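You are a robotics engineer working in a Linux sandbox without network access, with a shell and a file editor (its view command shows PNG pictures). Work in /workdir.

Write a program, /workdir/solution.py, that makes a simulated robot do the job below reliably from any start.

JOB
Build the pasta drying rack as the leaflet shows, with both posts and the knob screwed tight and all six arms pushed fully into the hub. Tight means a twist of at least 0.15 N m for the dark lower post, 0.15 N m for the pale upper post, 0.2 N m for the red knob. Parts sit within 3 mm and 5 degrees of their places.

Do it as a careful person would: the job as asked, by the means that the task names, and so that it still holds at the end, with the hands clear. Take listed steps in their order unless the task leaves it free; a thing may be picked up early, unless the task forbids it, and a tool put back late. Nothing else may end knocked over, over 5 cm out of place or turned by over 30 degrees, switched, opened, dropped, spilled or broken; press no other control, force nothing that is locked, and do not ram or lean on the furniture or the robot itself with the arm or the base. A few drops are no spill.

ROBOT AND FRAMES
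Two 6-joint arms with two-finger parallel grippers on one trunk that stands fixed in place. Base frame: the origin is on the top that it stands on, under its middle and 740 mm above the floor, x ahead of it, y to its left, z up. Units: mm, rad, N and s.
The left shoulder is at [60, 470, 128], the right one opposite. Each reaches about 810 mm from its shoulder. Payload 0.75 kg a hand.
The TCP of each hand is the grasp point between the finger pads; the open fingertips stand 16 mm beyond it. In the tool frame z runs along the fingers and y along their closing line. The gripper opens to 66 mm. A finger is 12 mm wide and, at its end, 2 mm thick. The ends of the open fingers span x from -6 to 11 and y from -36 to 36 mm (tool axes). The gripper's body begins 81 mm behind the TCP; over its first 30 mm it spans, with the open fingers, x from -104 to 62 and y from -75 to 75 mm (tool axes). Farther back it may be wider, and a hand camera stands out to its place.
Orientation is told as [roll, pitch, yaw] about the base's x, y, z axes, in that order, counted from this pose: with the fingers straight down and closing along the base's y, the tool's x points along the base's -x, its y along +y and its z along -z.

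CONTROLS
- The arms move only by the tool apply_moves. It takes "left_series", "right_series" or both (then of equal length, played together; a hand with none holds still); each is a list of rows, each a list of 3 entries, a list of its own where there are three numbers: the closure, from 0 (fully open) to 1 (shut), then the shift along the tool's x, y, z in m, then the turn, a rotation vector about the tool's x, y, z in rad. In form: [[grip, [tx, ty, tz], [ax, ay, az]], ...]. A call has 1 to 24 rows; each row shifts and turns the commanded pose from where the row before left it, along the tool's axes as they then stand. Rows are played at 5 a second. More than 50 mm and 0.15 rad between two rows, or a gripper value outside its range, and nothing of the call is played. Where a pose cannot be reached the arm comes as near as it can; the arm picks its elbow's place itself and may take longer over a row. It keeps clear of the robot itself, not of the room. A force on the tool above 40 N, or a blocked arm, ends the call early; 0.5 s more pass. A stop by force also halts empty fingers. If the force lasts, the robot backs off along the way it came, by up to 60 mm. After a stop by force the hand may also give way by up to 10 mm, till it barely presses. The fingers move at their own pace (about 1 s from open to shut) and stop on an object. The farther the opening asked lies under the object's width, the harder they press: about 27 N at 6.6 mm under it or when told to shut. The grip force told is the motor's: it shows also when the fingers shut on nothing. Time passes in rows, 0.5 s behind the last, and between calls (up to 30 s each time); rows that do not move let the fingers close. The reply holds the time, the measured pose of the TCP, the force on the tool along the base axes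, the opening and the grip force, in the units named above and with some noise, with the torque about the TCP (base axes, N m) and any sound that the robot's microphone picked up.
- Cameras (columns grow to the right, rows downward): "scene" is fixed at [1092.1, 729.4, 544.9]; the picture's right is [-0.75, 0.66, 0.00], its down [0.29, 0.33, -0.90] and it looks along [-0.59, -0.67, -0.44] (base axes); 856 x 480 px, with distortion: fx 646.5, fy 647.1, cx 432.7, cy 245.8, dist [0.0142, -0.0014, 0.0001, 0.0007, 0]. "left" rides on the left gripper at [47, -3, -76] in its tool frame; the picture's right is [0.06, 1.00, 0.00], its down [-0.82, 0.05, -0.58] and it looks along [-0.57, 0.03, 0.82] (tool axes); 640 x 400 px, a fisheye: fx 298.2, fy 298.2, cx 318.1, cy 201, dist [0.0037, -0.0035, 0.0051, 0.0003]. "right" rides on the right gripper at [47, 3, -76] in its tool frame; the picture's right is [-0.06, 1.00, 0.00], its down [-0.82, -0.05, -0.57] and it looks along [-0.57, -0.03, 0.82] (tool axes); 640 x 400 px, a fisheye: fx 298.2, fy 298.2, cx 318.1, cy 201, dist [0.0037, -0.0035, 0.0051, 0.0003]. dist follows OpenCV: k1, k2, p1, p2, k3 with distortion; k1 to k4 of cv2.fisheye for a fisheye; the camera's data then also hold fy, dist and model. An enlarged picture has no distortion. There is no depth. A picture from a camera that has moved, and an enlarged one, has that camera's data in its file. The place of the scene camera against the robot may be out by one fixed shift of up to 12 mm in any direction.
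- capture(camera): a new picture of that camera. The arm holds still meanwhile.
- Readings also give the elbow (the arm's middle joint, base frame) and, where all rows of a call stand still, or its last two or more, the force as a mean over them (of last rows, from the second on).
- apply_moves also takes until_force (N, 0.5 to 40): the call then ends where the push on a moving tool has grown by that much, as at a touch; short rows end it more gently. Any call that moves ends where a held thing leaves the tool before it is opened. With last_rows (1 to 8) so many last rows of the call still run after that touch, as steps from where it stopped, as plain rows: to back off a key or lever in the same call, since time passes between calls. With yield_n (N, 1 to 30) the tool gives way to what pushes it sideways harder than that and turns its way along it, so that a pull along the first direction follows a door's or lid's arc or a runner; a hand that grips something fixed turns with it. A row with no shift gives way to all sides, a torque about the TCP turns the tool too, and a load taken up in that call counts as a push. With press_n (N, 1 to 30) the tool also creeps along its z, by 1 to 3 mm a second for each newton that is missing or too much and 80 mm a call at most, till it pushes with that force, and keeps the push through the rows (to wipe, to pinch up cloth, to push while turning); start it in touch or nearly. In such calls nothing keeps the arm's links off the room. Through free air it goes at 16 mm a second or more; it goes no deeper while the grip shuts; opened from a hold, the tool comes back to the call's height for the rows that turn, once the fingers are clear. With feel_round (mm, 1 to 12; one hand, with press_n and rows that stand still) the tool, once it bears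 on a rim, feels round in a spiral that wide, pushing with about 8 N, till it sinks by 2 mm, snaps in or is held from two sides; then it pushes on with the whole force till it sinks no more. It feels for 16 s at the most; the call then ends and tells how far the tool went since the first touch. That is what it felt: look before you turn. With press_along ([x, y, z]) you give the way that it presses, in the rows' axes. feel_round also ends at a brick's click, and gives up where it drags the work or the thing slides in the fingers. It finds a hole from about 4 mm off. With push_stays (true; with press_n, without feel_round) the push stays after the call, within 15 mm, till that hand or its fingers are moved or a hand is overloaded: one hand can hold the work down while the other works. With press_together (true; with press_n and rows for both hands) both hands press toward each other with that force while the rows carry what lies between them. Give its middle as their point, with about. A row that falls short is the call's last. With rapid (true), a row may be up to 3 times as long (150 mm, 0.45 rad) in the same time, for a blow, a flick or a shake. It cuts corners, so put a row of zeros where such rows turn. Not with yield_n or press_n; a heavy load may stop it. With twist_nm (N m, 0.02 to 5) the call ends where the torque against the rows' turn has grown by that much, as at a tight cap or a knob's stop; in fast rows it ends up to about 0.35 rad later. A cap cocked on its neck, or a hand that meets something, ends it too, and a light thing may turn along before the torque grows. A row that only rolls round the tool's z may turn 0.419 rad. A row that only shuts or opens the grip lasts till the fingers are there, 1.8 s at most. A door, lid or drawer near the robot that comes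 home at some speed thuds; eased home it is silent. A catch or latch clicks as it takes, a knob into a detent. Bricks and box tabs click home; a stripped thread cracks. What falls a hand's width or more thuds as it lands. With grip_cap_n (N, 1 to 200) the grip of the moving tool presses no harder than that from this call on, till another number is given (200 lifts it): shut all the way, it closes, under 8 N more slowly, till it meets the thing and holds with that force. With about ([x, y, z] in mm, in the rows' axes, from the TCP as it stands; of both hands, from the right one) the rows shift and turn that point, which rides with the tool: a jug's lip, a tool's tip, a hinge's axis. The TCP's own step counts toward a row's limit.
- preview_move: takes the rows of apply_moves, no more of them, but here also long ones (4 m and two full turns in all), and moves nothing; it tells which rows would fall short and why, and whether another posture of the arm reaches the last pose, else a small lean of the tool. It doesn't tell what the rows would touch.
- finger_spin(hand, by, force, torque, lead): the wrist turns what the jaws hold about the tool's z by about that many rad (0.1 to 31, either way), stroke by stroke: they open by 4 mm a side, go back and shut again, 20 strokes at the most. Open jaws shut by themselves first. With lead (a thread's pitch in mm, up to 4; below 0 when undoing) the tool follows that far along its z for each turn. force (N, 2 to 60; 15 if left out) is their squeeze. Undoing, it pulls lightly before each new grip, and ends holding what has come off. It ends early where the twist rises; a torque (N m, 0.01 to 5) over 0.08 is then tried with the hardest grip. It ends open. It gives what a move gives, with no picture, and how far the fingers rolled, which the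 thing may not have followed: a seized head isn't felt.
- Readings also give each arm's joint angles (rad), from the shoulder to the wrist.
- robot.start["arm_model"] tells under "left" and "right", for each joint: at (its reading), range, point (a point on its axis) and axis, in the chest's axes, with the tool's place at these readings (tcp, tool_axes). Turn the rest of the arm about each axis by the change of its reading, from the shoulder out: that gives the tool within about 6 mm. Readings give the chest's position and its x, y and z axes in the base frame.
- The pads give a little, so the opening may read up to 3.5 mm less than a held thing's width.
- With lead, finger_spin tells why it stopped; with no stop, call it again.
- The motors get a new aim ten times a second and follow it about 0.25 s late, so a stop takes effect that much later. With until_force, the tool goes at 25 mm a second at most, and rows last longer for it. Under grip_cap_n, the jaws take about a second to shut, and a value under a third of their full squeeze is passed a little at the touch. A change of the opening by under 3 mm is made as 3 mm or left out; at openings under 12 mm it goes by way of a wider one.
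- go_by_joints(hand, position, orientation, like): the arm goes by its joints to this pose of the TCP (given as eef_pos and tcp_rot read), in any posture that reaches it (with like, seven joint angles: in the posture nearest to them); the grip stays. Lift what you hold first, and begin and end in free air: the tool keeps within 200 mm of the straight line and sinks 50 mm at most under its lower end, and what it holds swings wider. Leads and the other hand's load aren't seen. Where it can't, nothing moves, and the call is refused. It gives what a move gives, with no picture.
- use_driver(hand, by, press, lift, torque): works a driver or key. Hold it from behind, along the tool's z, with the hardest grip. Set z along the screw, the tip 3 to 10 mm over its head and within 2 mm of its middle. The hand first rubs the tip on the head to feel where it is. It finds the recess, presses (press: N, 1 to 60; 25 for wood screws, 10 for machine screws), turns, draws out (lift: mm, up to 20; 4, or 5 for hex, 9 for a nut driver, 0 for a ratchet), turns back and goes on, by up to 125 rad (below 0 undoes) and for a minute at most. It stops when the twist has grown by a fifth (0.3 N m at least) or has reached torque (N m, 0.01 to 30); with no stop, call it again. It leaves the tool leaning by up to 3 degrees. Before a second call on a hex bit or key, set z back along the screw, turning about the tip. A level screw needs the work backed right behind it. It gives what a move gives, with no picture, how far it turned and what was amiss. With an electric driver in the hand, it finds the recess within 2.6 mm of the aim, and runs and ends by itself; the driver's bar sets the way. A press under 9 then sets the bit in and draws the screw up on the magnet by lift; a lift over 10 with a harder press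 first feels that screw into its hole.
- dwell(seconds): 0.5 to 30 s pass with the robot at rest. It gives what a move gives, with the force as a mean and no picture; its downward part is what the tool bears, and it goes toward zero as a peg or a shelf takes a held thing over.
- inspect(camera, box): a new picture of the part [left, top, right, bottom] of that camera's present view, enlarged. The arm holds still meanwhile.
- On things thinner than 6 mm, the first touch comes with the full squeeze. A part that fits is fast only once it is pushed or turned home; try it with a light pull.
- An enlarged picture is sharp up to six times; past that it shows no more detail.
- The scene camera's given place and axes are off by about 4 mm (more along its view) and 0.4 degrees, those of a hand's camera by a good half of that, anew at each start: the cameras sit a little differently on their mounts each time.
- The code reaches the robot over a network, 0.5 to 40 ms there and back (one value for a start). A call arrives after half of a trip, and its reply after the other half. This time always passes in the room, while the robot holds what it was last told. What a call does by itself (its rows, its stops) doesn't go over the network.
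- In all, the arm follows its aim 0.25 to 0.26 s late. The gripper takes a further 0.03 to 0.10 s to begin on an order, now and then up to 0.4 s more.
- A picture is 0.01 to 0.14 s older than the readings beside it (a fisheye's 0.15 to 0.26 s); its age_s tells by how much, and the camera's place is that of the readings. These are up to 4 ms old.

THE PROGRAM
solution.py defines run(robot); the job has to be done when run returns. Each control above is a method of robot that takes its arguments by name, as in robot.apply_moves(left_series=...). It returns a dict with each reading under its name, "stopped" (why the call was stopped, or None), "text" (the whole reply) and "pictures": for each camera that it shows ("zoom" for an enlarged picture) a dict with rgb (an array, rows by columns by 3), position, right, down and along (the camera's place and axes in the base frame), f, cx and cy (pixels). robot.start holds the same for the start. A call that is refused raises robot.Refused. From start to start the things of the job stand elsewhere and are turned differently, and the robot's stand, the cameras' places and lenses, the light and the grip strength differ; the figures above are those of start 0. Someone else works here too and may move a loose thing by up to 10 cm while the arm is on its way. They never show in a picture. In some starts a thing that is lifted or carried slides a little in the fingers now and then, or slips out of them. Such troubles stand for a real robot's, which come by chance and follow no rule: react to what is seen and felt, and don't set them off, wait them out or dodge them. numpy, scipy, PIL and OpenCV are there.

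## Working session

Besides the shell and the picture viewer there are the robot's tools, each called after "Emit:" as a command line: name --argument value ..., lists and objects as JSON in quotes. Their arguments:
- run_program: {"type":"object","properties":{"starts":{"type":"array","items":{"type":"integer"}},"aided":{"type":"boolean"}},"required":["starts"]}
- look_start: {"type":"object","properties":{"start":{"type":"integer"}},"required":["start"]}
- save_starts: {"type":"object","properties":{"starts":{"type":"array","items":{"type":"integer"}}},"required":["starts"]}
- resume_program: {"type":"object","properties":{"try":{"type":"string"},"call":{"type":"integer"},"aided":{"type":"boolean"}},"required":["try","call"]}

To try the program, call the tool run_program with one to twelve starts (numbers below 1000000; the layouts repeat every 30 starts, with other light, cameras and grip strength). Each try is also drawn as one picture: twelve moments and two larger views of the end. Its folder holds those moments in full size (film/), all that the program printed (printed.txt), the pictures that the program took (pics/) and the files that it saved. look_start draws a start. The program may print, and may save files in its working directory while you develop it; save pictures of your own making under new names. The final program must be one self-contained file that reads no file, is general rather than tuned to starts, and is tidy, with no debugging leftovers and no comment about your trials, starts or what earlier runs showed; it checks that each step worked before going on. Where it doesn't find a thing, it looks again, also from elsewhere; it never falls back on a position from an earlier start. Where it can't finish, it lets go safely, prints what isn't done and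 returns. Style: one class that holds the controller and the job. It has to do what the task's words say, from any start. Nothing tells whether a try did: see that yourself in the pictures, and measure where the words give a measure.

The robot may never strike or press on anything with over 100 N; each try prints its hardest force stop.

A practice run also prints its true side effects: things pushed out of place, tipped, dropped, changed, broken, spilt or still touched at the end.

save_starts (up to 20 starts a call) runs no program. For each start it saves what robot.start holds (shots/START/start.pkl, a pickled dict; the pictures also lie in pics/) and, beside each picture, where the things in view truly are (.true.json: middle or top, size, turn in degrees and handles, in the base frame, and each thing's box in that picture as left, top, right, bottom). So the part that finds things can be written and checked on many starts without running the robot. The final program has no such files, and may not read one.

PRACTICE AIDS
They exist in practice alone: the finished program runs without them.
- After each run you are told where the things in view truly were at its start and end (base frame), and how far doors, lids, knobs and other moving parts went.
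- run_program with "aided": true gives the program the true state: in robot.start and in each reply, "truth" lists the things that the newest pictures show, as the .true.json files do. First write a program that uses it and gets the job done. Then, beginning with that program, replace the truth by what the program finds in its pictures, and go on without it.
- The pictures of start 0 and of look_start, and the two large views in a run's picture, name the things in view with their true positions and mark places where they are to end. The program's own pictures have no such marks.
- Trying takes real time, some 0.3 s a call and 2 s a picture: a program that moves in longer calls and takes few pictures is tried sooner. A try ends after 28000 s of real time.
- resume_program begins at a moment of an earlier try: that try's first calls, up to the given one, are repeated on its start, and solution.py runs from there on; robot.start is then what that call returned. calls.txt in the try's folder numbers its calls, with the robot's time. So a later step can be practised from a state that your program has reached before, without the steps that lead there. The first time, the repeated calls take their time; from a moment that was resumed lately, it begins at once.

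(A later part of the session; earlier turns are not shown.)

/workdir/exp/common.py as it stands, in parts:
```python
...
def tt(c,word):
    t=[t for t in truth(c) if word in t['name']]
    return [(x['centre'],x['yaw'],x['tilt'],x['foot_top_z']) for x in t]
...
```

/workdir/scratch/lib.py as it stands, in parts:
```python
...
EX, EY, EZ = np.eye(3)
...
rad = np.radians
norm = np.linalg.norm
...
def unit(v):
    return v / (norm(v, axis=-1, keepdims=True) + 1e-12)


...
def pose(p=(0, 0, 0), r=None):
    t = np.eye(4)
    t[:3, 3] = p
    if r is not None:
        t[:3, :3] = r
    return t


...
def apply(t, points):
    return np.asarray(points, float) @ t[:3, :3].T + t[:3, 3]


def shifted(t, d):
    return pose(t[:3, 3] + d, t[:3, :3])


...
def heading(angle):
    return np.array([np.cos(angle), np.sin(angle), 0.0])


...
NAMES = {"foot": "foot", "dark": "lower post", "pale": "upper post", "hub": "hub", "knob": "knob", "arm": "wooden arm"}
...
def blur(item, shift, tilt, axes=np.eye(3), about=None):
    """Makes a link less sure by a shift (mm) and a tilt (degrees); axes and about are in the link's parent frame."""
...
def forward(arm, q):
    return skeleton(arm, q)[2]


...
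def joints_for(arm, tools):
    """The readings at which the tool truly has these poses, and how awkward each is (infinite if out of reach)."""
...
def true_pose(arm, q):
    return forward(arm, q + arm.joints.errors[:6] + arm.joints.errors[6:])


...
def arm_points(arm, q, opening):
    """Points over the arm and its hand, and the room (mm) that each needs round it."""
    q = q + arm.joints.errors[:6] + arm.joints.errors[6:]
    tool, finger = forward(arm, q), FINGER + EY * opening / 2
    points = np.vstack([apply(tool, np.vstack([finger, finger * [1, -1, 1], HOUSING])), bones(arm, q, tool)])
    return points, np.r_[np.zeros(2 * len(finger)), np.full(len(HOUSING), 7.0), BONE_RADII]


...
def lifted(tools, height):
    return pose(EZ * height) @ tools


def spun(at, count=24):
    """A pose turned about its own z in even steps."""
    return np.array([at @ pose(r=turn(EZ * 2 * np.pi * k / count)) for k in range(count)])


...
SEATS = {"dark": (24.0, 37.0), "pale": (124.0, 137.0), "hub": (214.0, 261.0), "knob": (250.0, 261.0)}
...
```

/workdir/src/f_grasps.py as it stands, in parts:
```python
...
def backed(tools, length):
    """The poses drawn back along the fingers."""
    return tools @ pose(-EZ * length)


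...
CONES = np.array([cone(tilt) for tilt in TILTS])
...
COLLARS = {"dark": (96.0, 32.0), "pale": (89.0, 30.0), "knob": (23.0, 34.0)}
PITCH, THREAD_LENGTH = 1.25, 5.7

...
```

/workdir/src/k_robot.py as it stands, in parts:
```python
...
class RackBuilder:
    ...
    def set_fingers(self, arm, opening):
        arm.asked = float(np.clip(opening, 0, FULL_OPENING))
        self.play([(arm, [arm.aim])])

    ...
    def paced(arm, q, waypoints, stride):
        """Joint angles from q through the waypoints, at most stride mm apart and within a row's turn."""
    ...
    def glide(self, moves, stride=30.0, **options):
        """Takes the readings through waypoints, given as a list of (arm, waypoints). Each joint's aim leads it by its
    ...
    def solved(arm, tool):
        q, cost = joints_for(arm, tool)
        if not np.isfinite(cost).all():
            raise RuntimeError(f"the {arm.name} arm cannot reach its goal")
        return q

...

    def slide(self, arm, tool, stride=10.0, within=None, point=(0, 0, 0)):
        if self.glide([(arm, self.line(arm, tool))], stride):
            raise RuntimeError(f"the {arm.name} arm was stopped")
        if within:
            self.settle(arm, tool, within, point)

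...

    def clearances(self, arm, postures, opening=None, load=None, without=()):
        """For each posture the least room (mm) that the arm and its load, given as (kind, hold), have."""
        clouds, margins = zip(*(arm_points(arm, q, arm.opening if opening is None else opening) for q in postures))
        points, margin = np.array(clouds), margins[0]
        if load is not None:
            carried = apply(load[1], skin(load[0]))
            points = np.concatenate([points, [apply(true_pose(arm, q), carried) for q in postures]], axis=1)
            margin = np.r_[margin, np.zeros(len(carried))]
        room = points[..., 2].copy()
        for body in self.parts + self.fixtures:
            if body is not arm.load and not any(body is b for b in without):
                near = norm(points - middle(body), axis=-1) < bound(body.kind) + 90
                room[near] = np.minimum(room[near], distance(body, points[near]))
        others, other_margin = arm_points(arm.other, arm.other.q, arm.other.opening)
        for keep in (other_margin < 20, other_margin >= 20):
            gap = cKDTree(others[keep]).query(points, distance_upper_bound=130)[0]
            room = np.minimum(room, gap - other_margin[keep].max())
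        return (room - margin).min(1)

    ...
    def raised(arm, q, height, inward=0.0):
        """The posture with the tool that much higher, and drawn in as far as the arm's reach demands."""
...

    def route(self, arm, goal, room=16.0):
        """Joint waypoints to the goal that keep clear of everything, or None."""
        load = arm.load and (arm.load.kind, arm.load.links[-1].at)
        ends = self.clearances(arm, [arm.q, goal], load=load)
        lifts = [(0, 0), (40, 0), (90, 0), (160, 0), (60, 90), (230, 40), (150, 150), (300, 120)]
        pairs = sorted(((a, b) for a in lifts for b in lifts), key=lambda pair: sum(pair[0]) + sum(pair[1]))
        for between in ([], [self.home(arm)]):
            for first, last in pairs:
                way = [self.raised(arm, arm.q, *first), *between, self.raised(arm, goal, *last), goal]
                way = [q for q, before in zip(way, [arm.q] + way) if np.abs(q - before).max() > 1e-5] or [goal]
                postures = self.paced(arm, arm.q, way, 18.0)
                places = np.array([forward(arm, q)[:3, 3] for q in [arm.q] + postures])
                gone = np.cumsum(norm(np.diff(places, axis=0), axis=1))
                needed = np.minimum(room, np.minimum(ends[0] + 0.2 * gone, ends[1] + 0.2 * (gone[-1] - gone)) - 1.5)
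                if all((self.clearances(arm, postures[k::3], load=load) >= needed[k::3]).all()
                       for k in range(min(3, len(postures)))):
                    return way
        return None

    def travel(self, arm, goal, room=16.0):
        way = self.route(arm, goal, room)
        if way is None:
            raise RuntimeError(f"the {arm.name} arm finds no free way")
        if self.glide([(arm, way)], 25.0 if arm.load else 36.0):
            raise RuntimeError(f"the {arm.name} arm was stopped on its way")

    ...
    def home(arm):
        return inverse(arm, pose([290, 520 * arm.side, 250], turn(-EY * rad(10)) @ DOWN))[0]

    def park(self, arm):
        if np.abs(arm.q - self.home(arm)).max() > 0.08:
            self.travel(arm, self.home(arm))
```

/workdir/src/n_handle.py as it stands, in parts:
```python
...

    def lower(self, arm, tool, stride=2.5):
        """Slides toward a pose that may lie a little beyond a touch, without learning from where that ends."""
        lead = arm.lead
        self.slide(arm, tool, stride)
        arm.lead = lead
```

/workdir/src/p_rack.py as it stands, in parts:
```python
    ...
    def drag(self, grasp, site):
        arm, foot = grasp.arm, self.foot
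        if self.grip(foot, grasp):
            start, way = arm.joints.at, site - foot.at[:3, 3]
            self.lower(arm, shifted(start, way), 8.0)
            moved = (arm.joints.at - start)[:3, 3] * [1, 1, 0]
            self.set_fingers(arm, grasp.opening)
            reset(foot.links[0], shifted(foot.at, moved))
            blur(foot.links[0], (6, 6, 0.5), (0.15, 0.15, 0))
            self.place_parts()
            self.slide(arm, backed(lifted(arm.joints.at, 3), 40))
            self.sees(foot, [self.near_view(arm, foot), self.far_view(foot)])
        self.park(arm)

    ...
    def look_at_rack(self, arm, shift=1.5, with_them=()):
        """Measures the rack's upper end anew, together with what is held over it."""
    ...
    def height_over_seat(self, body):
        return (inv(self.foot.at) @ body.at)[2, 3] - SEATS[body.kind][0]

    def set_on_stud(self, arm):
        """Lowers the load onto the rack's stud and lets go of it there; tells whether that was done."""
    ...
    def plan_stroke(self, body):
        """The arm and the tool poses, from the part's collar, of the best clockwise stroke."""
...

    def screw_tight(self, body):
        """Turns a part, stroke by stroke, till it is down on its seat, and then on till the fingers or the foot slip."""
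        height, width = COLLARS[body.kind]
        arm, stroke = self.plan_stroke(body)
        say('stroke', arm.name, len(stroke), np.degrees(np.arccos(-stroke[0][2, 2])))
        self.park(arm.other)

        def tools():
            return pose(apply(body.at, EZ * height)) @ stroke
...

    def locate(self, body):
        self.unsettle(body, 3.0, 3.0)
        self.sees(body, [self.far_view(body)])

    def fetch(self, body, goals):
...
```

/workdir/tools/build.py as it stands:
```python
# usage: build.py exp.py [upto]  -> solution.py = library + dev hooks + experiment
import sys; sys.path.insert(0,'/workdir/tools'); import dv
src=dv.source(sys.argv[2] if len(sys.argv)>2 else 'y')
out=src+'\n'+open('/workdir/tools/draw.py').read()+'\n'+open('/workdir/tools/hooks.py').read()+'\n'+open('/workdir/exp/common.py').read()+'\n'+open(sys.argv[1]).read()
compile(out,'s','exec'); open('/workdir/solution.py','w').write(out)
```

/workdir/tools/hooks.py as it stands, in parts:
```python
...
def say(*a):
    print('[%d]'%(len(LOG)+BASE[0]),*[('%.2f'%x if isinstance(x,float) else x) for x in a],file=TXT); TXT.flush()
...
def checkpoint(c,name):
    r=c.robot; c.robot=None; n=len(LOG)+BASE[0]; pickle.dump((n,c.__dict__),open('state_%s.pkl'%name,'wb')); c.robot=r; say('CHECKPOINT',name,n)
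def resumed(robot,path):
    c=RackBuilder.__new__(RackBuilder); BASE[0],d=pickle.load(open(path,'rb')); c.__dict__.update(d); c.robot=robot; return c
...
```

```bash
cd /workdir && cut -c1-260 runs/015_start0/log.txt
```

```text
[2]   look 0.2s finger+[[27/40]][0. 0. 0.] finger+[[40/40]][0. 0. 0.] tool 0.0 0.0
[5]   look 0.1s finger+[[37/42]][0. 0. 0.] finger+[[42/42]][0. 0. 0.] tool 0.0 0.0
[12]   look 0.2s tray+[[78/80]][-2.5 -0.1 -0. ] tool 9.3 0.0
[14]   look 0.2s tray+[[63/66]][-2.4  0.9 -0.1] foot+[[96/119]][-1.8  1.2  0.1] tool 4.8 0.0
[14]   look 0.5s arm+[[57/62]/[90/99]/[64/69]/[0/0]][ 1.7 -0.6  0. ] arm+[[53/58]/[93/103]/[34/40]/[0/0]][ 1.9 -0.4  0.3] arm+[[47/52]/[97/106]/[11/11]/[0/0]][ 2.1 -0.2  0.6] tool 2.4 0.0
[16]   look 0.8s 4 of 6 tool 3.2 0.0
[19]   look 0.7s 5 of 8 tool 1.4 0.0
[22]   look 0.2s tray+[[66/68]][0.1 0.2 0. ] tool 0.2 2.8
[24]   look 0.7s tray+[[86/89]] foot+[[68/82]] hub+[[55/80]] knob-[[5/8]] pale-[[0/0]] tool 0.4 2.6
[24]   look 0.5s arm+[[48/56]/[0/0]/[70/78]/[91/101]][-0.   0.9  0.1] arm+[[35/38]/[0/0]/[72/79]/[93/102]][0.2 0.9 0.1] arm+[[16/28]/[0/0]/[73/81]/[94/105]][0.3 1.  0.2] tool 0.1 1.6
[26]   look 0.4s 5 of 12 tool 0.5 1.1
[29]   look 0.6s 5 of 12 tool 0.1 1.5
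[30] left off [-0.89  0.74 -0.87  3.17  1.87  0.65] wan [ 0.    0.    0.01  0.01  0.01 -0.  ] sd [0.23 0.36 0.46 0.16 0.27 0.26] mount [ 47.62  -1.88 -79.07]
[30] right off [-0.58  0.62 -0.93  1.53  1.07  5.54] wan [-0.04  0.04  0.07 -0.09 -0.08  0.02] sd [0.23 0.34 0.42 0.14 0.24 0.24] mount [ 46.42   3.01 -75.7 ]
[30] [('foot', [563.0, 70.0, 0.0]), ('hub', [469.0, -220.0, 5.0]), ('arm', [520.0, 341.0, 23.0]), ('arm', [570.0, 341.0, 23.0]), ('arm', [620.0, 341.0, 24.0]), ('knob', [352.0, 335.0, -0.0]), ('pale', [404.0, 304.0, 18.0]), ('dark', [479.0, -320.0, 5.0]), ('ar
[30] CHECKPOINT survey 30
[31]   look 0.1s foot+[[244/257]][ 0.1  0.9 -0. ] tool 0.0 0.5
[33]   look 0.4s foot+[[131/164]][-2.4  0.3 -0. ] tool 1.7 0.2
[42]   look 0.1s foot+[[58/68]][-0.   0.1 -0. ] tool 0.3 0.0
[51]   look 0.2s foot+[[135/185]/[238/254]][ 2.8 -4.1 -0.2] tool 2.4 0.6
[53]   look 0.1s foot+[[230/246]][ 0.  -0.1 -0. ] tool 0.1 0.0
[54] [445.53   6.88  -0.24] [([446.0, 3.0, 19.0], -148.0, 0, [0.0, 37.0])]
[54] CHECKPOINT foot 54
[55]   look 0.3s dark+[[195/195]][ 0.2  0.5 -0. ] tool 0.0 0.1
[55] grasp right 1.00 53.00 35.00
[57]   look 0.3s dark+[[202/248]][-1.2  1.5  0. ] tool 0.0 0.5
[63]   look 0.3s dark+[[173/247]][-0.1  0.2  0. ] tool 0.0 0.2
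[69]   look 0.3s dark+[[153/206]/[98/101]][ 0.3 -2.5  0.3] tool 0.4 2.0
[73]   look 0.4s dark+[[132/171]/[203/208]][-2.3  2.6  1.2] foot+[[73/74]/[68/68]][-0.   0.1 -0.1] tool 0.1 3.3
[83]   look 0.4s dark+[[133/174]/[202/214]][-0.  -0.2 -0.1] foot+[[72/72]/[92/93]][0.  0.1 0. ] tool 0.0 0.2
[84] hover [-0.3  -0.57 39.83] [0.06 0.02]
[87]   look 0.4s dark+[[135/169]/[200/215]][-0.1 -0.5 -0.1] foot+[[65/65]/[123/126]][0.2 0.3 0. ] tool 0.0 0.2
[87] down [ 0.01  0.35 29.6 ] [-0.2  -0.05] [-2.9 -2.3  2.2]
[89] True
[89] CHECKPOINT dark_set 89
[89] stroke right 13 32.00
[89] Traceback (most recent call last):
  File "solution.py", line 1765, in run
    try: main(robot)
         ~~~~^^^^^^^
  File "solution.py", line 1807, in main
    c.screw_tight(b); say(tt(c,b.kind),tt(c,'foot')); checkpoint(c,b.kind)
    ~~~~~~~~~~~~~^^^
  File "solution.py", line 1663, in screw_tight
    self.travel(arm, self.solved(arm, backed(tools()[0], 40)))
    ~~~~~~~~~~~^^^^^^^^^^^^^^^^^^^^^^^^^^^^^^^^^^^^^^^^^^^^^^^
  File "solution.py", line 1217, in travel
    raise RuntimeError(f"the {arm.name} arm finds no free way")
RuntimeError: the right arm finds no free way

[89] real 213.85
```

View /workdir/runs/015_start0/film.png

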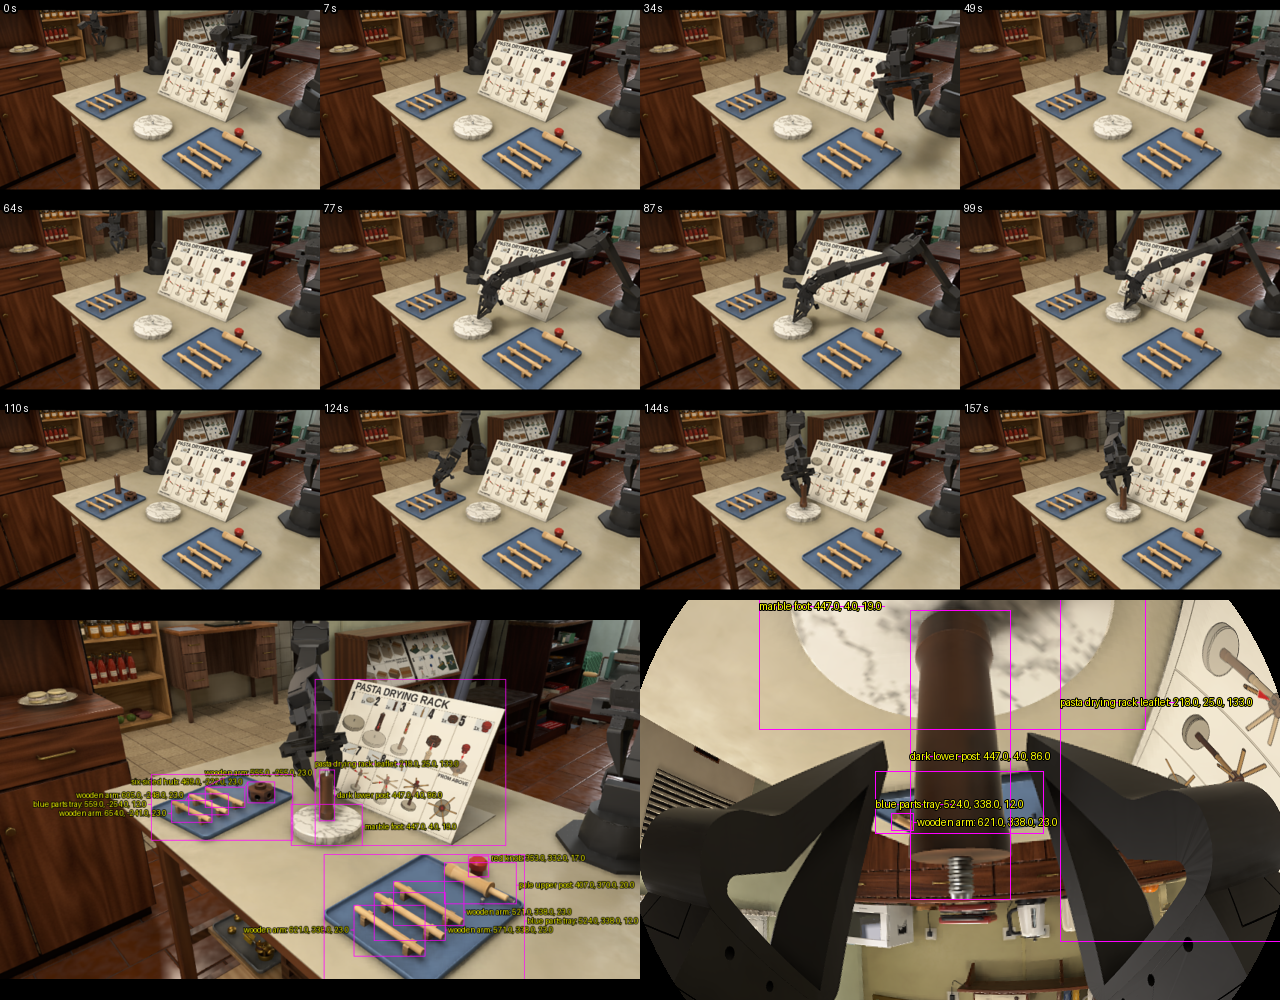

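```bash
cd /workdir && python3 - <<'E'
p='/workdir/src/k_robot.py'; s=open(p).read()
old=s[s.index("    def route(self"):s.index("    def travel(self")]
new='''    def way_out(self, arm, q, opening, load, room):
        """Postures from q, straight back along the fingers or up, till the hand is in free air (or just q)."""
        tool = true_pose(arm, q)
        for way in (-tool[:3, 2], unit(EZ - tool[:3, 2]), EZ)[::-1 if load else 1]:
            postures, costs = joints_for(arm, np.array([shifted(tool, way * length) for length in range(12, 121, 12)]))
            postures = [q, *postures[np.isfinite(np.cumsum(costs)) & (np.abs(postures - q).max(1) < 1.0)]]
            gaps = self.clearances(arm, postures, opening, load)
            end = np.argmax(gaps > room)
            if gaps[end] > room and gaps[:end + 1].min() > min(gaps[0], 4) - 1:
                return postures[:end + 1]
        return [q]

    def route(self, arm, goal, room=16.0):
        """Joint waypoints to the goal that keep clear of everything, or None."""
        load = arm.load and (arm.load.kind, arm.load.links[-1].at)
        opening = arm.opening if load else arm.asked
        out, back = (self.way_out(arm, q, opening, load, room) for q in (arm.q, goal))
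        start, end = out[-1], back[-1]
        ends = self.clearances(arm, [start, end], opening, load)
        lifts = [(0, 0), (40, 0), (90, 0), (160, 0), (60, 90), (230, 40), (150, 150), (300, 120)]
        pairs = sorted(((a, b) for a in lifts for b in lifts), key=lambda pair: sum(pair[0]) + sum(pair[1]))
        for between in ([], [self.home(arm)]):
            for first, last in pairs:
                way = [self.raised(arm, start, *first), *between, self.raised(arm, end, *last), end]
                way = [q for q, before in zip(way, [start] + way) if np.abs(q - before).max() > 1e-5] or [end]
                postures = self.paced(arm, start, way, 18.0)
                places = np.array([forward(arm, q)[:3, 3] for q in [start] + postures])
                gone = np.cumsum(norm(np.diff(places, axis=0), axis=1))
                needed = np.minimum(room, np.minimum(ends[0] + 0.1 * gone, ends[1] + 0.1 * (gone[-1] - gone)) - 1.5)
                if all((self.clearances(arm, postures[k::3], opening, load) >= needed[k::3]).all()
                       for k in range(min(3, len(postures)))):
                    return out[1:] + way + back[-2::-1]
        return None

'''
s=s.replace(old,new)
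s=s.replace('''    def slide(self, arm, tool,''','''    def relax(self, arm):
        """Lets the arm stop pressing on what it touches."""
        self.glide([(arm, [arm.q])])

    def slide(self, arm, tool,''')
open(p,'w').write(s)
p='/workdir/src/p_rack.py'; s=open(p).read()
s=s.replace('''            self.lower(arm, shifted(start, way), 8.0)
''','''            self.lower(arm, shifted(start, way), 8.0, 3)
            self.relax(arm)
''')
open(p,'w').write(s)
p='/workdir/src/n_handle.py'; s=open(p).read()
old=s[s.index("    def lower(self"):]
new='''    def lower(self, arm, tool, stride=2.5, times=1):
        """Slides toward a pose against some resistance, harder each time, but learns nothing lasting from that."""
        lead = arm.lead
        for _ in range(times):
            self.slide(arm, tool, stride)
        arm.lead = lead
'''
s=s.replace(old,new)
open(p,'w').write(s)
E
cat > exp/e13.py <<'E'
OVERLAY=True
def main(robot):
    c=resumed(robot,'/workdir/runs/015_start0/state_dark_set.pkl')
    c.screw_tight(c.dark); say(tt(c,'dark'),tt(c,'foot')); checkpoint(c,'dark')
    for b in (c.pale,):
        c.locate(b); a=c.fetch(b,spun(lifted(c.foot.at,SEATS[b.kind][0]+6))); say(c.set_on_stud(a)); checkpoint(c,b.kind+'_set')
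E
python3 tools/build.py exp/e13.py
```

```text
(no output)
```

Emit:
resume_program --try "015_start0" --call 89 --aided true

```text
start 0: the program ran to its end; ended at 771 s after 333 calls; force stops 0; side effects: secapastas low is still touched; picture: runs/016_start0/film.png
truly, at the start (base frame, mm): marble foot middle [563.0, 69.0, 19.0], turned -149.0 degrees; six-sided hub middle [469.0, -221.0, 23.0], turned 98.0 degrees; wooden arm middle [521.0, 338.0, 23.0], turned 90.0 degrees; wooden arm middle [556.0, -254.0, 23.0], turned 98.0 degrees; wooden arm middle [571.0, 338.0, 23.0], turned 90.0 degrees; wooden arm middle [605.0, -247.0, 23.0], turned 98.0 degrees; wooden arm middle [621.0, 338.0, 23.0], turned 90.0 degrees; wooden arm middle [655.0, -240.0, 23.0], turned 98.0 degrees; dark lower post middle [478.0, -321.0, 62.0], turned 98.0 degrees; pale upper post middle [407.0, 370.0, 20.0], turned -91.0 degrees; red knob middle [353.0, 332.0, 17.0], turned -30.0 degrees; pasta drying rack leaflet middle [218.0, 25.0, 133.0], turned 93.0 degrees; blue parts tray middle [524.0, 338.0, 12.0], turned 90.0 degrees
truly, at the end (base frame, mm): marble foot middle [313.0, -102.0, 19.0], turned 142.0 degrees; six-sided hub middle [469.0, -222.0, 23.0], turned 98.0 degrees; wooden arm middle [521.0, 338.0, 23.0], turned 90.0 degrees; wooden arm middle [555.0, -255.0, 23.0], turned 98.0 degrees; wooden arm middle [571.0, 338.0, 23.0], turned 90.0 degrees; wooden arm middle [605.0, -248.0, 23.0], turned 98.0 degrees; wooden arm middle [621.0, 338.0, 23.0], turned 90.0 degrees; wooden arm middle [654.0, -241.0, 23.0], turned 98.0 degrees; dark lower post middle [313.0, -102.0, 81.0], turned 163.0 degrees; pale upper post middle [407.0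, 370.0, 20.0], turned -91.0 degrees; red knob middle [353.0, 332.0, 17.0], turned -30.0 degrees; pasta drying rack leaflet middle [145.0, 70.0, 133.0], turned 88.0 degrees; blue parts tray middle [559.0, -254.0, 12.0], turned 98.0 degrees; blue parts tray middle [524.0, 338.0, 12.0], turned 90.0 degrees
in screw_tight
    self.glide([(arm, list(self.solved(arm, tools()[1:])))], 12.0)
                           ~~~~~~~~~~~^^^^^^^^^^^^^^^^^^
  File "solution.py", line 1147, in solved
    raise RuntimeError(f"the {arm.name} arm cannot reach its goal")
RuntimeError: the right arm cannot reach its goal
```

```bash
cd /workdir && cut -c1-200 runs/016_start0/log.txt | head -120
```

```text
[89] stroke right 13 32.00
[93]   look 0.3s foot+[[89/90]/[13/14]][-0.5 -0.3 -0.1] dark+[[191/219]/[145/164]][-0.6 -0.3 -0.3] tool 0.1 1.6
[93] gap 5.44 [444.52   6.55  -0.41] [-0.11  0.06] [-0.03  0.07]
[97]   end [-0.09 -0.84 -2.3 ] T [-0.23  0.25 -0.12] F [ 5.6 12.1  7.5] 29.20
[102]   look 0.3s foot+[[83/83]/[15/16]][ 0.2 -1.4 -0. ] dark+[[172/217]/[129/145]][ 0.2 -1.3 -0.4] tool 0.0 1.0
[102] gap 5.11 [444.69   5.16  -0.44] [-0.07  0.13] [-0.01  0.08]
[109]   end [-1.47  0.66 -1.12] T [-0.26  0.31 -0.15] F [ 7.  16.3  9.2] 30.30
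[114]   look 0.5s foot+[[77/77]/[15/16]][-0.  -0.1 -0. ] dark+[[185/216]/[128/149]][-0.  -0.1 -0.4] tool 0.0 0.1
[114] gap 4.72 [444.66   5.06  -0.46] [-0.08  0.18] [-0.    0.08]
[120]   end [-1.7   0.74 -3.97] T [ 0.26 -0.29  0.13] F [ -6.1 -10.4  -0.6] 28.90
[125]   look 0.3s foot+[[79/79]/[15/16]][ 0.1  0.1 -0. ] dark+[[181/217]/[128/148]][ 0.   0.1 -0.5] tool 0.0 0.4
[125] gap 4.29 [444.72   5.13  -0.48] [-0.11  0.19] [-0.01  0.07]
[135]   end [ 1.63 -4.91 -3.09] T [-0.24  0.09 -0.06] F [ 0.2 -3.7  0.1] 29.20
[140]   look 0.4s foot+[[76/76]/[17/17]][ 2.2 -5.5 -0. ] dark+[[166/215]/[123/141]][ 2.2 -5.4 -0.4] tool 0.0 0.3
[140] gap 3.93 [446.89  -0.33  -0.5 ] [-0.07  0.22] [0.05 0.05]
[145]   end [-1.9   0.81 -1.05] T [ 0.29 -0.08  0.18] F [-3.5 -6.4  0.2] 30.30
[150]   look 0.3s foot+[[78/78]/[18/18]][-0.1  0.  -0. ] dark+[[184/220]/[119/150]][-0.1  0.  -0.4] tool 0.0 0.4
[150] gap 3.50 [446.76  -0.33  -0.51] [-0.06  0.24] [0.04 0.05]
[155]   end [ 0.6  -2.02 -3.36] T [-0.09  0.2  -0.1 ] F [ 7.1 12.2  5.7] 28.90
[160]   look 0.3s foot+[[75/76]/[19/19]][ 1.  -2.5 -0. ] dark+[[182/213]/[127/149]][ 1.  -2.5 -0.5] tool 0.0 1.0
[160] gap 3.07 [447.79  -2.84  -0.55] [-0.08  0.26] [-0.02  0.07]
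[171]   end [-1.76  0.42 -0.11] T [ 0.38 -0.28  0.18] F [-10.1 -20.3  -3.7] 30.30
[176]   look 0.5s foot+[[71/72]/[19/19]][-0.2 -0.2 -0. ] dark+[[162/212]/[128/152]][-0.1 -0.2 -0.3] tool 0.0 1.0
[176] gap 2.77 [447.62  -3.06  -0.56] [-0.04  0.3 ] [0.02 0.13]
[181]   end [-0.85 -0.57 -1.97] T [ 0.27  0.11 -0.05] F [ 0.6 -0.6  1.3] 29.60
[186]   look 0.5s foot+[[71/71]/[19/19]][ 0.5 -1.4 -0. ] dark+[[176/212]/[123/151]][ 0.5 -1.4 -0.4] tool 0.0 0.1
[186] gap 2.35 [448.16  -4.46  -0.57] [-0.03  0.31] [0.03 0.15]
[197]   end [-1.04  0.71 -2.65] T [-0.26  0.24 -0.17] F [4.3 8.  3.5] 29.20
[202]   look 0.5s foot+[[73/74]/[24/25]][-0.1  0.  -0. ] dark+[[177/212]/[129/153]][-0.   0.1 -0.4] tool 0.0 0.2
[202] gap 1.99 [448.1   -4.43  -0.6 ] [-0.02  0.35] [0.05 0.13]
[206]   end [-0.86  0.58 -1.5 ] T [ 0.09 -0.04  0.06] F [-1.7 -4.8 -0.3] 30.00
[211]   look 0.3s foot+[[75/76]/[24/25]][-0.1 -0.2 -0. ] dark+[[174/215]/[129/155]][-0.1 -0.2 -0.4] tool 0.0 0.2
[211] gap 1.57 [447.96  -4.59  -0.62] [-0.01  0.36] [0.05 0.14]
[216]   end [-0.87  1.14 -1.59] T [ 0.23 -0.06  0.1 ] F [-1.3 -3.5  0.7] 30.00
[221]   look 0.3s foot+[[78/78]/[24/25]][-0. -0. -0.] dark+[[185/217]/[122/152]][ 0.  -0.  -0.4] tool 0.0 0.9
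[221] gap 1.19 [447.95  -4.61  -0.62] [0.02 0.34] [0.07 0.18]
[232]   end [-1.92  0.86  5.4 ] T [-0.24  0.18 -0.05] F [-3.9 -6.   1.3] 30.70
[237]   look 0.3s foot+[[73/74]/[25/26]][-0.9  0.1 -0. ] dark+[[181/212]/[132/151]][-0.9  0.1 -0.5] tool 0.0 0.7
[237] gap 0.72 [447.04  -4.53  -0.64] [-0.01  0.36] [0.06 0.15]
[244]   end [-0.23 -3.17 -6.64] T [-0.09 -0.2   0.19] F [-13.4 -22.1  -2.8] 26.60
[249]   look 0.3s foot+[[79/79]/[33/34]][-10.1  -2.1   0. ] dark+[[187/211]/[163/171]][-10.2  -2.1  -0.1] tool 0.0 0.2
[249] gap 0.66 [436.95  -6.61  -0.64] [-0.08  0.31] [0.02 0.18]
[255]   end [-4.93  0.49 -5.3 ] T [ 0.11 -0.1   0.31] F [ -7.4 -12.6  -1.1] 26.60
[260]   look 0.5s foot-[[7/72]/[9/29]][0. 0. 0.] dark-[[21/203]/[19/151]][0. 0. 0.] tool 0.0 0.2
[262]   look 0.4s foot+[[94/94]/[36/36]][-16.8   1.7   0. ] dark+[[199/231]/[170/171]][-16.8   1.7  -0. ] tool 0.0 0.4
[262] gap 0.63 [420.15  -4.88  -0.63] [-0.04  0.23] [0.04 0.22]
[268]   end [-4.    0.14 -4.75] T [ 0.16 -0.22  0.12] F [ -4.3 -10.   -0.1] 26.60
[273]   look 0.4s foot+[[94/94]/[37/37]][-16.1   1.2  -0. ] dark+[[186/225]/[169/171]][-16.2   1.1  -0. ] tool 0.0 0.1
[273] gap 0.62 [404.03  -3.72  -0.63] [-0.09  0.2 ] [0.03 0.2 ]
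[280]   end [-3.3  -1.27 -4.08] T [-0.07  0.05  0.02] F [-4.6 -6.2  0.4] 27.00
[285]   look 0.6s foot+[[96/97]/[35/35]][-14.4  -0.4  -0. ] dark+[[204/232]/[164/170]][-14.4  -0.5  -0. ] tool 0.0 0.1
[285] gap 0.61 [389.6   -4.15  -0.64] [-0.12  0.17] [0.   0.19]
[291]   end [-3.2  -1.54 -4.8 ] T [-0.31 -0.04 -0.07] F [-3.3 -4.7 -0.1] 26.30
[296]   look 0.4s foot+[[46/64]/[7/16]][-13.8   1.2  -0. ] dark+[[47/203]/[168/171]][-13.9   1.2   0.8] tool 0.1 1.2
[296] gap 1.49 [375.79  -2.98  -0.68] [-0.17  0.2 ] [-0.04  0.19]
[304]   end [-3.17 -1.73 -4.35] T [ 0.2  -0.32  0.28] F [ -7.9 -21.3  -3.3] 25.90
[309]   look 0.4s foot+[[54/54]/[6/8]][-15.6   0.9  -0. ] dark+[[46/201]/[145/167]][-15.6   1.   -0.1] tool 0.1 0.9
[309] gap 1.39 [360.19  -2.08  -0.7 ] [-0.14  0.32] [0.03 0.25]
[316]   end [ 1.02 -3.52 -4.  ] T [ 0.14 -0.23  0.36] F [ -4.7 -14.1   0. ] 25.90
[321]   look 0.3s foot+[[56/56]/[18/18]][-12.9  -1.9   0. ] dark+[[187/216]/[152/165]][-13.   -1.9  -0.7] tool 0.1 2.0
[321] gap 0.67 [347.25  -4.01  -0.69] [-0.19  0.31] [-0.02  0.16]
[327]   end [-2.24 -2.48 -2.16] T [ 0.02 -0.04  0.19] F [ -4.5 -11.9   0.2] 25.90
[332]   look 0.4s foot-[[11/37]/[5/5]][0. 0. 0.] dark-[[5/194]/[12/128]][0. 0. 0.] tool 0.0 0.1
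[334]   look 0.3s foot+[[53/53]/[13/13]][-17.   -3.4  -0. ] dark+[[196/219]/[138/165]][-17.   -3.4  -0. ] tool 0.0 0.1
[334] gap 0.69 [330.24  -7.43  -0.71] [-0.22  0.33] [0.02 0.17]
[340]   end [-1.03 -3.48 -5.06] T [-0.17 -0.09  0.26] F [ -3.5 -13.9  -0.8] 26.30
[345]   look 0.6s foot+[[54/54]/[9/9]][-12.8  -2.2  -0. ] dark+[[176/217]/[143/164]][-12.8  -2.3   0. ] tool 0.0 0.2
[345] gap 0.73 [317.43  -9.64  -0.72] [-0.25  0.29] [-0.02  0.14]
[351]   end [ 9.93 -7.35  3.5 ] T [ 0.2  -0.23  0.34] F [ -0.8 -20.7  -5.4] 24.10
[356]   look 0.4s foot+[[46/46]/[7/7]][ -1.8 -12.3  -0. ] dark+[[172/209]/[123/143]][ -1.8 -12.4   0.1] tool 0.0 0.3
[356] gap 0.80 [315.62 -21.98  -0.73] [-0.24  0.25] [-0.04  0.17]
[361]   STOP stopped in row 1 (right hand): the held thing left the tool; the commanded pose is now the measured one
[361]   end [19.87 -8.56 12.31] T [-0.17  0.14 -0.11] F [3.5 4.7 4.5] 0.00
[366]   look 0.5s foot+[[37/38]/[8/8]][  1.7 -13.5  -0. ] dark+[[141/181]/[114/138]][  1.7 -13.6  -0. ] tool 0.1 0.6
[366] gap 0.78 [317.3  -35.53  -0.73] [-0.19  0.23] [-0.03  0.17]
[376]   end [10.4  -6.05  0.51] T [-0.08 -0.06  0.27] F [ 4.1 -9.5 -0.1] 25.50
[381]   look 0.3s foot+[[41/41]/[7/7]][ -1.3 -10.    0. ] dark+[[171/198]/[115/142]][ -1.3 -10.    0.1] tool 0.0 0.2
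[381] gap 0.84 [315.96 -45.53  -0.72] [-0.17  0.24] [0.   0.17]
[386]   STOP stopped in row 24 (right hand): the held thing left the tool; the commanded pose is now the measured one
[386]   end [ 19.19 -10.1   10.64] T [-0.27  0.03 -0.16] F [2.  3.6 3.2] 0.00
[391]   look 0.6s foot+[[41/41]/[7/7]][ -0.1 -11.4  -0. ] dark+[[175/202]/[121/143]][ -0.  -11.5   0.1] tool 0.0 0.1
[391] gap 0.91 [315.9  -56.97  -0.72] [-0.15  0.16] [0.   0.16]
[396]   end [10.13 -7.01  5.51] T [-0.26  0.06 -0.04] F [ 5.  -1.5  4.5] 22.90
[401]   look 0.7s foot+[[42/42]/[9/9]][ -0.5 -14.1   0. ] dark+[[170/197]/[117/139]][ -0.4 -14.1   0.1] tool 0.0 0.2
[401] gap 0.95 [315.43 -71.1   -0.71] [-0.11  0.14] [0.04 0.17]
[405]   STOP stopped in row 24 (right hand): the held thing left the tool; the commanded pose is now the measured one
[405]   end [19.64 -7.55 10.62] T [-0.22  0.08 -0.16] F [3.5 7.7 4.6] 0.00
[410]   look 0.5s foot+[[37/37]/[4/5]][  0.2 -14.1  -0. ] dark+[[156/182]/[121/140]][  0.1 -14.2   0.1] tool 0.0 0.5
[410] gap 1.09 [315.62 -85.15  -0.74] [-0.17 -0.01] [0.03 0.12]
[414]   end [ 9.93 -6.29  4.49] T [ 0.31 -0.26  0.44] F [  5.2 -12.3  -2.1] 23.70
[419]   look 0.3s foot+[[40/40]/[8/8]][ -3.8 -13.3   0. ] dark+[[156/189]/[120/140]][ -3.8 -13.2  -0.2] tool 0.0 0.7
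[419] gap 0.86 [311.82 -98.48  -0.72] [-0.15  0.12] [0.06 0.17]
[422] Traceback (most recent call last):
  File "solution.py", line 1786, in run
    try: main(robot)
         ~~~~^^^^^^^
  File "solution.py", line 1825, in main
    c.screw_tight(c.dark); say(tt(c,'dark'),tt(c,'foot')); checkpoint(c,'dark')
    ~~~~~~~~~~~~~^^^^^^^^
  File "solution.py", line 1698, in screw_tight
    self.glide([(arm, list(self.solved(arm, tools()[1:])))], 12.0)
                           ~~~~~~~~~~~^^^^^^^^^^^^^^^^^^
  File "solution.py", line 1147, in solved
    raise RuntimeError(f"the {arm.name} arm cannot reach its goal")
RuntimeError: the right arm cannot reach its goal

[422] real 703.82
```

```bash
cd /workdir
python3 - <<'E'
p='/workdir/src/k_robot.py'; s=open(p).read()
s=s.replace('''    def clearances(self, arm, postures, opening=None, load=None, without=()):
        """For each posture the least room (mm) that the arm and its load, given as (kind, hold), have."""''','''    def clearances(self, arm, postures, opening=None, load=None, without=(), beside=None):
        """For each posture the least room (mm) that the arm and its load, given as (kind, hold), have. The other arm
        counts as it stands, or in all the postures given as beside."""''')
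s=s.replace('''        others, other_margin = arm_points(arm.other, arm.other.q, arm.other.opening)
        for keep in (other_margin < 20, other_margin >= 20):
            gap = cKDTree(others[keep]).query(points, distance_upper_bound=130)[0]
            room = np.minimum(room, gap - other_margin[keep].max())
''','''        others, other_margins = zip(*(arm_points(arm.other, q, arm.other.opening if beside is None else 54)
                                      for q in ([arm.other.q] if beside is None else beside)))
        others, other_margin = np.vstack(others), np.concatenate(other_margins)
        for keep in (other_margin < 20, other_margin >= 20):
            gap = cKDTree(others[keep]).query(points, distance_upper_bound=130)[0]
            room = np.minimum(room, gap - other_margin[keep].max())
''')
open(p,'w').write(s)
p='/workdir/src/f_grasps.py'; s=open(p).read()
s=s.replace("PITCH, THREAD_LENGTH = 1.25, 5.7","PITCH, THREAD_LENGTH, THREAD_ANGLE = 1.25, 5.6, 1440")
open(p,'w').write(s)
p='/workdir/src/p_rack.py'; s=open(p).read()
old=s[s.index("    def screw_tight"):s.index("    def locate(self")]
new='''    def hold_foot(self, arm, beside):
        """Presses a fingertip on the foot, clear of the other arm's postures; tells whether a way was found."""
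        places = [pose(self.foot.at[:3, 3] + heading(rad(a) * arm.side) * 52 + EZ * 25) for a in range(40, 181, 20)]
        tools = (np.array(places)[:, None] @ backed(CONES[2:].reshape(-1, 4, 4), 13)).reshape(-1, 4, 4)
        tilts = np.arccos(-tools[:, 2, 2])
        costs = np.maximum(joints_for(arm, lifted(tools, -15))[1], joints_for(arm, lifted(tools, 25))[1]) + 2 * tilts ** 2
        order = np.argsort(costs)[:min(300, np.isfinite(costs).sum())]
        for some in np.array_split(order, 15) if len(order) > 15 else ():
            room = np.min([self.clearances(arm, joints_for(arm, lifted(tools[some], z))[0], 0, beside=beside) for z in (14, 30)],
                          axis=0)
            if room.max() > 11:
                tool = tools[some[np.argmax(room > 11)]]
                self.set_fingers(arm, 0.0)
                self.travel(arm, self.solved(arm, lifted(tool, 22)))
                self.slide(arm, lifted(tool, 6), 8.0, 3.0)
                self.lower(arm, lifted(tool, -16), 5.0)
                return True
        return False

    def screw_tight(self, body):
        """Turns a part, stroke by stroke, till it goes down no more and the fingers have slipped on it."""
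        height, width = COLLARS[body.kind]
        arm, stroke = self.plan_stroke(body)
        say('stroke', arm.name, len(stroke), np.degrees(np.arccos(-stroke[0][2, 2])))

        def tools():
            return pose(apply(body.at, EZ * height)) @ stroke

        self.park(arm.other)
        arm.asked = width + 24
        self.travel(arm, self.solved(arm, backed(tools()[0], 12)))
        held = self.hold_foot(arm.other, self.solved(arm, tools())[::2])
        say('held', held, arm.other.force, arm.other.joints.at[:3, 3])
        angle, gap = 10.0 * (len(stroke) - 1), np.inf
        for turned_so_far in np.arange(0, 2 * THREAD_ANGLE, angle):
            blur(body.links[-1], (0.1, 0.1, 1.0), (0.1, 0.1, 0))
            self.look_at_rack(arm)
            gap, before = self.height_over_seat(body), gap
            say('gap', gap, self.foot.at[:3, 3], body.links[-1].at[:2, 3], np.degrees(body.links[-1].at[:2, 2]))
            if turned_so_far > THREAD_ANGLE and gap < 1.8 and before - gap < 0.4 * PITCH * angle / 360:
                break
            self.slide(arm, tools()[0], 6.0, 2.0)
            self.set_fingers(arm, 0.0)
            lead = arm.lead
            self.glide([(arm, list(self.solved(arm, tools()[1:])))], 12.0)
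            arm.lead = lead
            say('  end', arm.joints.at[:3, 3] - tools()[-1][:3, 3], 'T', arm.torque, 'F', arm.force, arm.opening)
            self.set_fingers(arm, width + 24)
            self.glide([(arm, list(self.solved(arm, tools()[::-1])))], 20.0)
        else:
            raise RuntimeError(f"the {NAMES[body.kind]} does not go down its thread")
        if held:
            self.slide(arm.other, lifted(arm.other.joints.at, 25), 6.0)
            self.park(arm.other)
        self.park(arm)

'''
s=s.replace(old,new)
s=s.replace("def locate(self, body):","def locate(self, body):")
open(p,'w').write(s)
E
cat > exp/e13.py <<'E'
OVERLAY=True
def main(robot):
    c=resumed(robot,'/workdir/runs/015_start0/state_dark_set.pkl')
    c.screw_tight(c.dark); say(tt(c,'dark'),tt(c,'foot')); checkpoint(c,'dark')
    for b in (c.pale,):
        c.locate(b); a=c.fetch(b,spun(lifted(c.foot.at,SEATS[b.kind][0]+6))); say(c.set_on_stud(a)); say(tt(c,b.kind),tt(c,'dark')); checkpoint(c,b.kind+'_set')
E
python3 tools/build.py exp/e13.py
```

```text
(no output)
```

Emit:
resume_program --try "015_start0" --call 89 --aided true

```text
start 0: the program ran to its end; ended at 450 s after 157 calls; force stops 0; side effects: none; picture: runs/017_start0/film.png
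truly, at the start (base frame, mm): marble foot middle [563.0, 69.0, 19.0], turned -149.0 degrees; six-sided hub middle [469.0, -221.0, 23.0], turned 98.0 degrees; wooden arm middle [521.0, 338.0, 23.0], turned 90.0 degrees; wooden arm middle [556.0, -254.0, 23.0], turned 98.0 degrees; wooden arm middle [571.0, 338.0, 23.0], turned 90.0 degrees; wooden arm middle [605.0, -247.0, 23.0], turned 98.0 degrees; wooden arm middle [621.0, 338.0, 23.0], turned 90.0 degrees; wooden arm middle [655.0, -240.0, 23.0], turned 98.0 degrees; dark lower post middle [478.0, -321.0, 62.0], turned 98.0 degrees; pale upper post middle [407.0, 370.0, 20.0], turned -91.0 degrees; red knob middle [353.0, 332.0, 17.0], turned -30.0 degrees; pasta drying rack leaflet middle [218.0, 25.0, 133.0], turned 93.0 degrees; blue parts tray middle [524.0, 338.0, 12.0], turned 90.0 degrees
truly, at the end (base frame, mm): marble foot middle [447.0, 0.0, 19.0], turned -155.0 degrees; six-sided hub middle [469.0, -222.0, 23.0], turned 98.0 degrees; wooden arm middle [531.0, 337.0, 23.0], turned 89.0 degrees; wooden arm middle [555.0, -255.0, 23.0], turned 98.0 degrees; wooden arm middle [581.0, 337.0, 23.0], turned 89.0 degrees; wooden arm middle [605.0, -248.0, 23.0], turned 98.0 degrees; wooden arm middle [630.0, 336.0, 23.0], turned 89.0 degrees; wooden arm middle [654.0, -241.0, 23.0], turned 98.0 degrees; dark lower post middle [447.0, 0.0, 81.0], turned -134.0 degrees; pale upper post middle [412.0, 369.0, 20.0], turned -178.0 degrees; red knob middle [353.0, 332.0, 17.0], turned -30.0 degrees; blue parts tray middle [534.0, 337.0, 12.0], turned 89.0 degrees; pasta drying rack leaflet middle [217.0, 31.0, 133.0], turned 92.0 degrees
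,spun(lifted(c.foot.at,SEATS[b.kind][0]+6))); say(c.set_on_stud(a)); say(tt(c,b.kind),tt(c,'dark')); checkpoint(c,b.kind+'_set')
                   ~~~~~~~^^^^^^^^^^^^^^^^^^^^^^^^^^^^^^^^^^^^^^^^^^^^^^
  File "solution.py", line 1742, in fetch
    raise RuntimeError('no grip')
RuntimeError: no grip
```

```bash
cd /workdir && cut -c1-200 runs/017_start0/log.txt | awk '/look/ && NR<44 {next} {print}' | head -120
```

```text
[89] stroke right 13 32.00
[90] held False [ 0.6 -0.3 -0.4] [281.88 524.95 256.02]
[92] gap 5.46 [444.58   6.55  -0.41] [-0.09  0.09] [-0.01  0.07]
[97]   end [-1.7   0.82 -2.46] T [-0.12  0.29 -0.16] F [ 7.5 18.6  9.4] 30.30
[102] gap 5.08 [444.57   6.43  -0.42] [-0.08  0.12] [-0.02  0.08]
[107]   end [-1.99  0.65 -1.01] T [ 0.3  -0.28  0.13] F [-15.7 -26.2  -3.5] 30.30
[112] gap 4.66 [444.41   6.18  -0.47] [-0.08  0.16] [0.01 0.09]
[116]   end [-1.    1.02 -1.38] T [ 0.29 -0.29  0.11] F [-11.4 -21.8  -4.6] 30.00
[121] gap 4.29 [444.36   6.1   -0.49] [-0.09  0.2 ] [-0.01  0.1 ]
[126]   end [-1.84  0.95 -1.82] T [ 0.33 -0.29  0.18] F [-12.5 -23.7  -4.2] 30.30
[131] gap 3.86 [444.29   6.1   -0.51] [-0.07  0.23] [0.01 0.08]
[139]   end [-0.71  1.03 -1.73] T [ 0.3  -0.3   0.18] F [-13.3 -26.  -12. ] 29.60
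[144] gap 3.45 [443.97   6.38  -0.51] [-0.05  0.21] [0.04 0.1 ]
[149]   end [-1.56  1.04 -0.42] T [ 0.03  0.18 -0.03] F [3.7 6.2 3. ] 30.30
[154] gap 3.01 [443.96   6.43  -0.52] [-0.06  0.22] [0.04 0.08]
[160]   end [-1.2   0.61 -3.73] T [-0.17  0.26 -0.12] F [0.7 3.4 0.6] 28.90
[165] gap 2.58 [443.65   6.11  -0.53] [-0.03  0.22] [0.06 0.11]
[170]   end [-2.16  1.23  0.2 ] T [ 0.29 -0.17  0.15] F [ -6.2 -11.2   0.1] 30.70
[175] gap 2.20 [443.65   6.29  -0.52] [0.01 0.21] [0.08 0.14]
[179]   end [-0.8   0.41 -5.09] T [ 0.28 -0.27  0.13] F [ -8.6 -19.2  -5. ] 28.50
[184] gap 1.79 [443.61   6.14  -0.55] [-0.02  0.23] [0.04 0.15]
[190]   end [-1.23  0.05 -3.04] T [ 0.27 -0.32  0.13] F [ -9.6 -19.2  -3.7] 29.20
[195] gap 1.34 [443.77   5.81  -0.58] [-0.05  0.21] [0.02 0.09]
[200]   end [ 0.99 -1.99 -2.07] T [ 0.31 -0.19  0.21] F [ -9.1 -19.2  -1.4] 28.90
[205] gap 1.02 [444.55   3.12  -0.57] [-0.01  0.27] [0.06 0.14]
[213]   end [-0.66  0.76  0.04] T [ 0.12 -0.26  0.38] F [-11.2 -20.6  -3.6] 30.30
[218] gap 0.53 [444.79   3.45  -0.6 ] [-0.06  0.24] [-0.01  0.11]
[223]   end [-0.66 -0.9  -6.17] T [ 0.18 -0.34  0.24] F [-11.9 -23.5  -5.5] 27.80
[228] gap 0.64 [444.04   2.03  -0.62] [-0.02  0.27] [0.03 0.18]
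[232] [([447.0, 0.0, 81.0], -134.0, 0, [24.0, 137.0])] [([447.0, 0.0, 19.0], -155.0, 0, [0.0, 37.0])]
[232] CHECKPOINT dark 232
[233]   look 0.2s pale+[[249/256]][-0.3  0.5  0.1] tool 0.0 0.6
[233] grasp left 1.40 48.00 55.00
[235]   look 0.2s pale-[[119/210]][0. 0. 0.] tool 0.0 0.0
[237]   look 0.4s pale+[[134/137]/[215/222]][-0.3 -0.3  0.1] tool 1.8 0.1
[240]   look 0.1s pale+[[209/215]][ 0.2 -0.5 -0. ] tool 0.8 0.1
[246] Traceback (most recent call last):
  File "solution.py", line 1811, in run
    try: main(robot)
         ~~~~^^^^^^^
  File "solution.py", line 1852, in main
    c.locate(b); a=c.fetch(b,spun(lifted(c.foot.at,SEATS[b.kind][0]+6))); say(c.set_on_stud(a)); say(tt(c,b.kind),tt(c,'dark')); checkpoint(c,b.kind+'_set')
                   ~~~~~~~^^^^^^^^^^^^^^^^^^^^^^^^^^^^^^^^^^^^^^^^^^^^^^
  File "solution.py", line 1742, in fetch
    raise RuntimeError('no grip')
RuntimeError: no grip

[246] real 372.09
```

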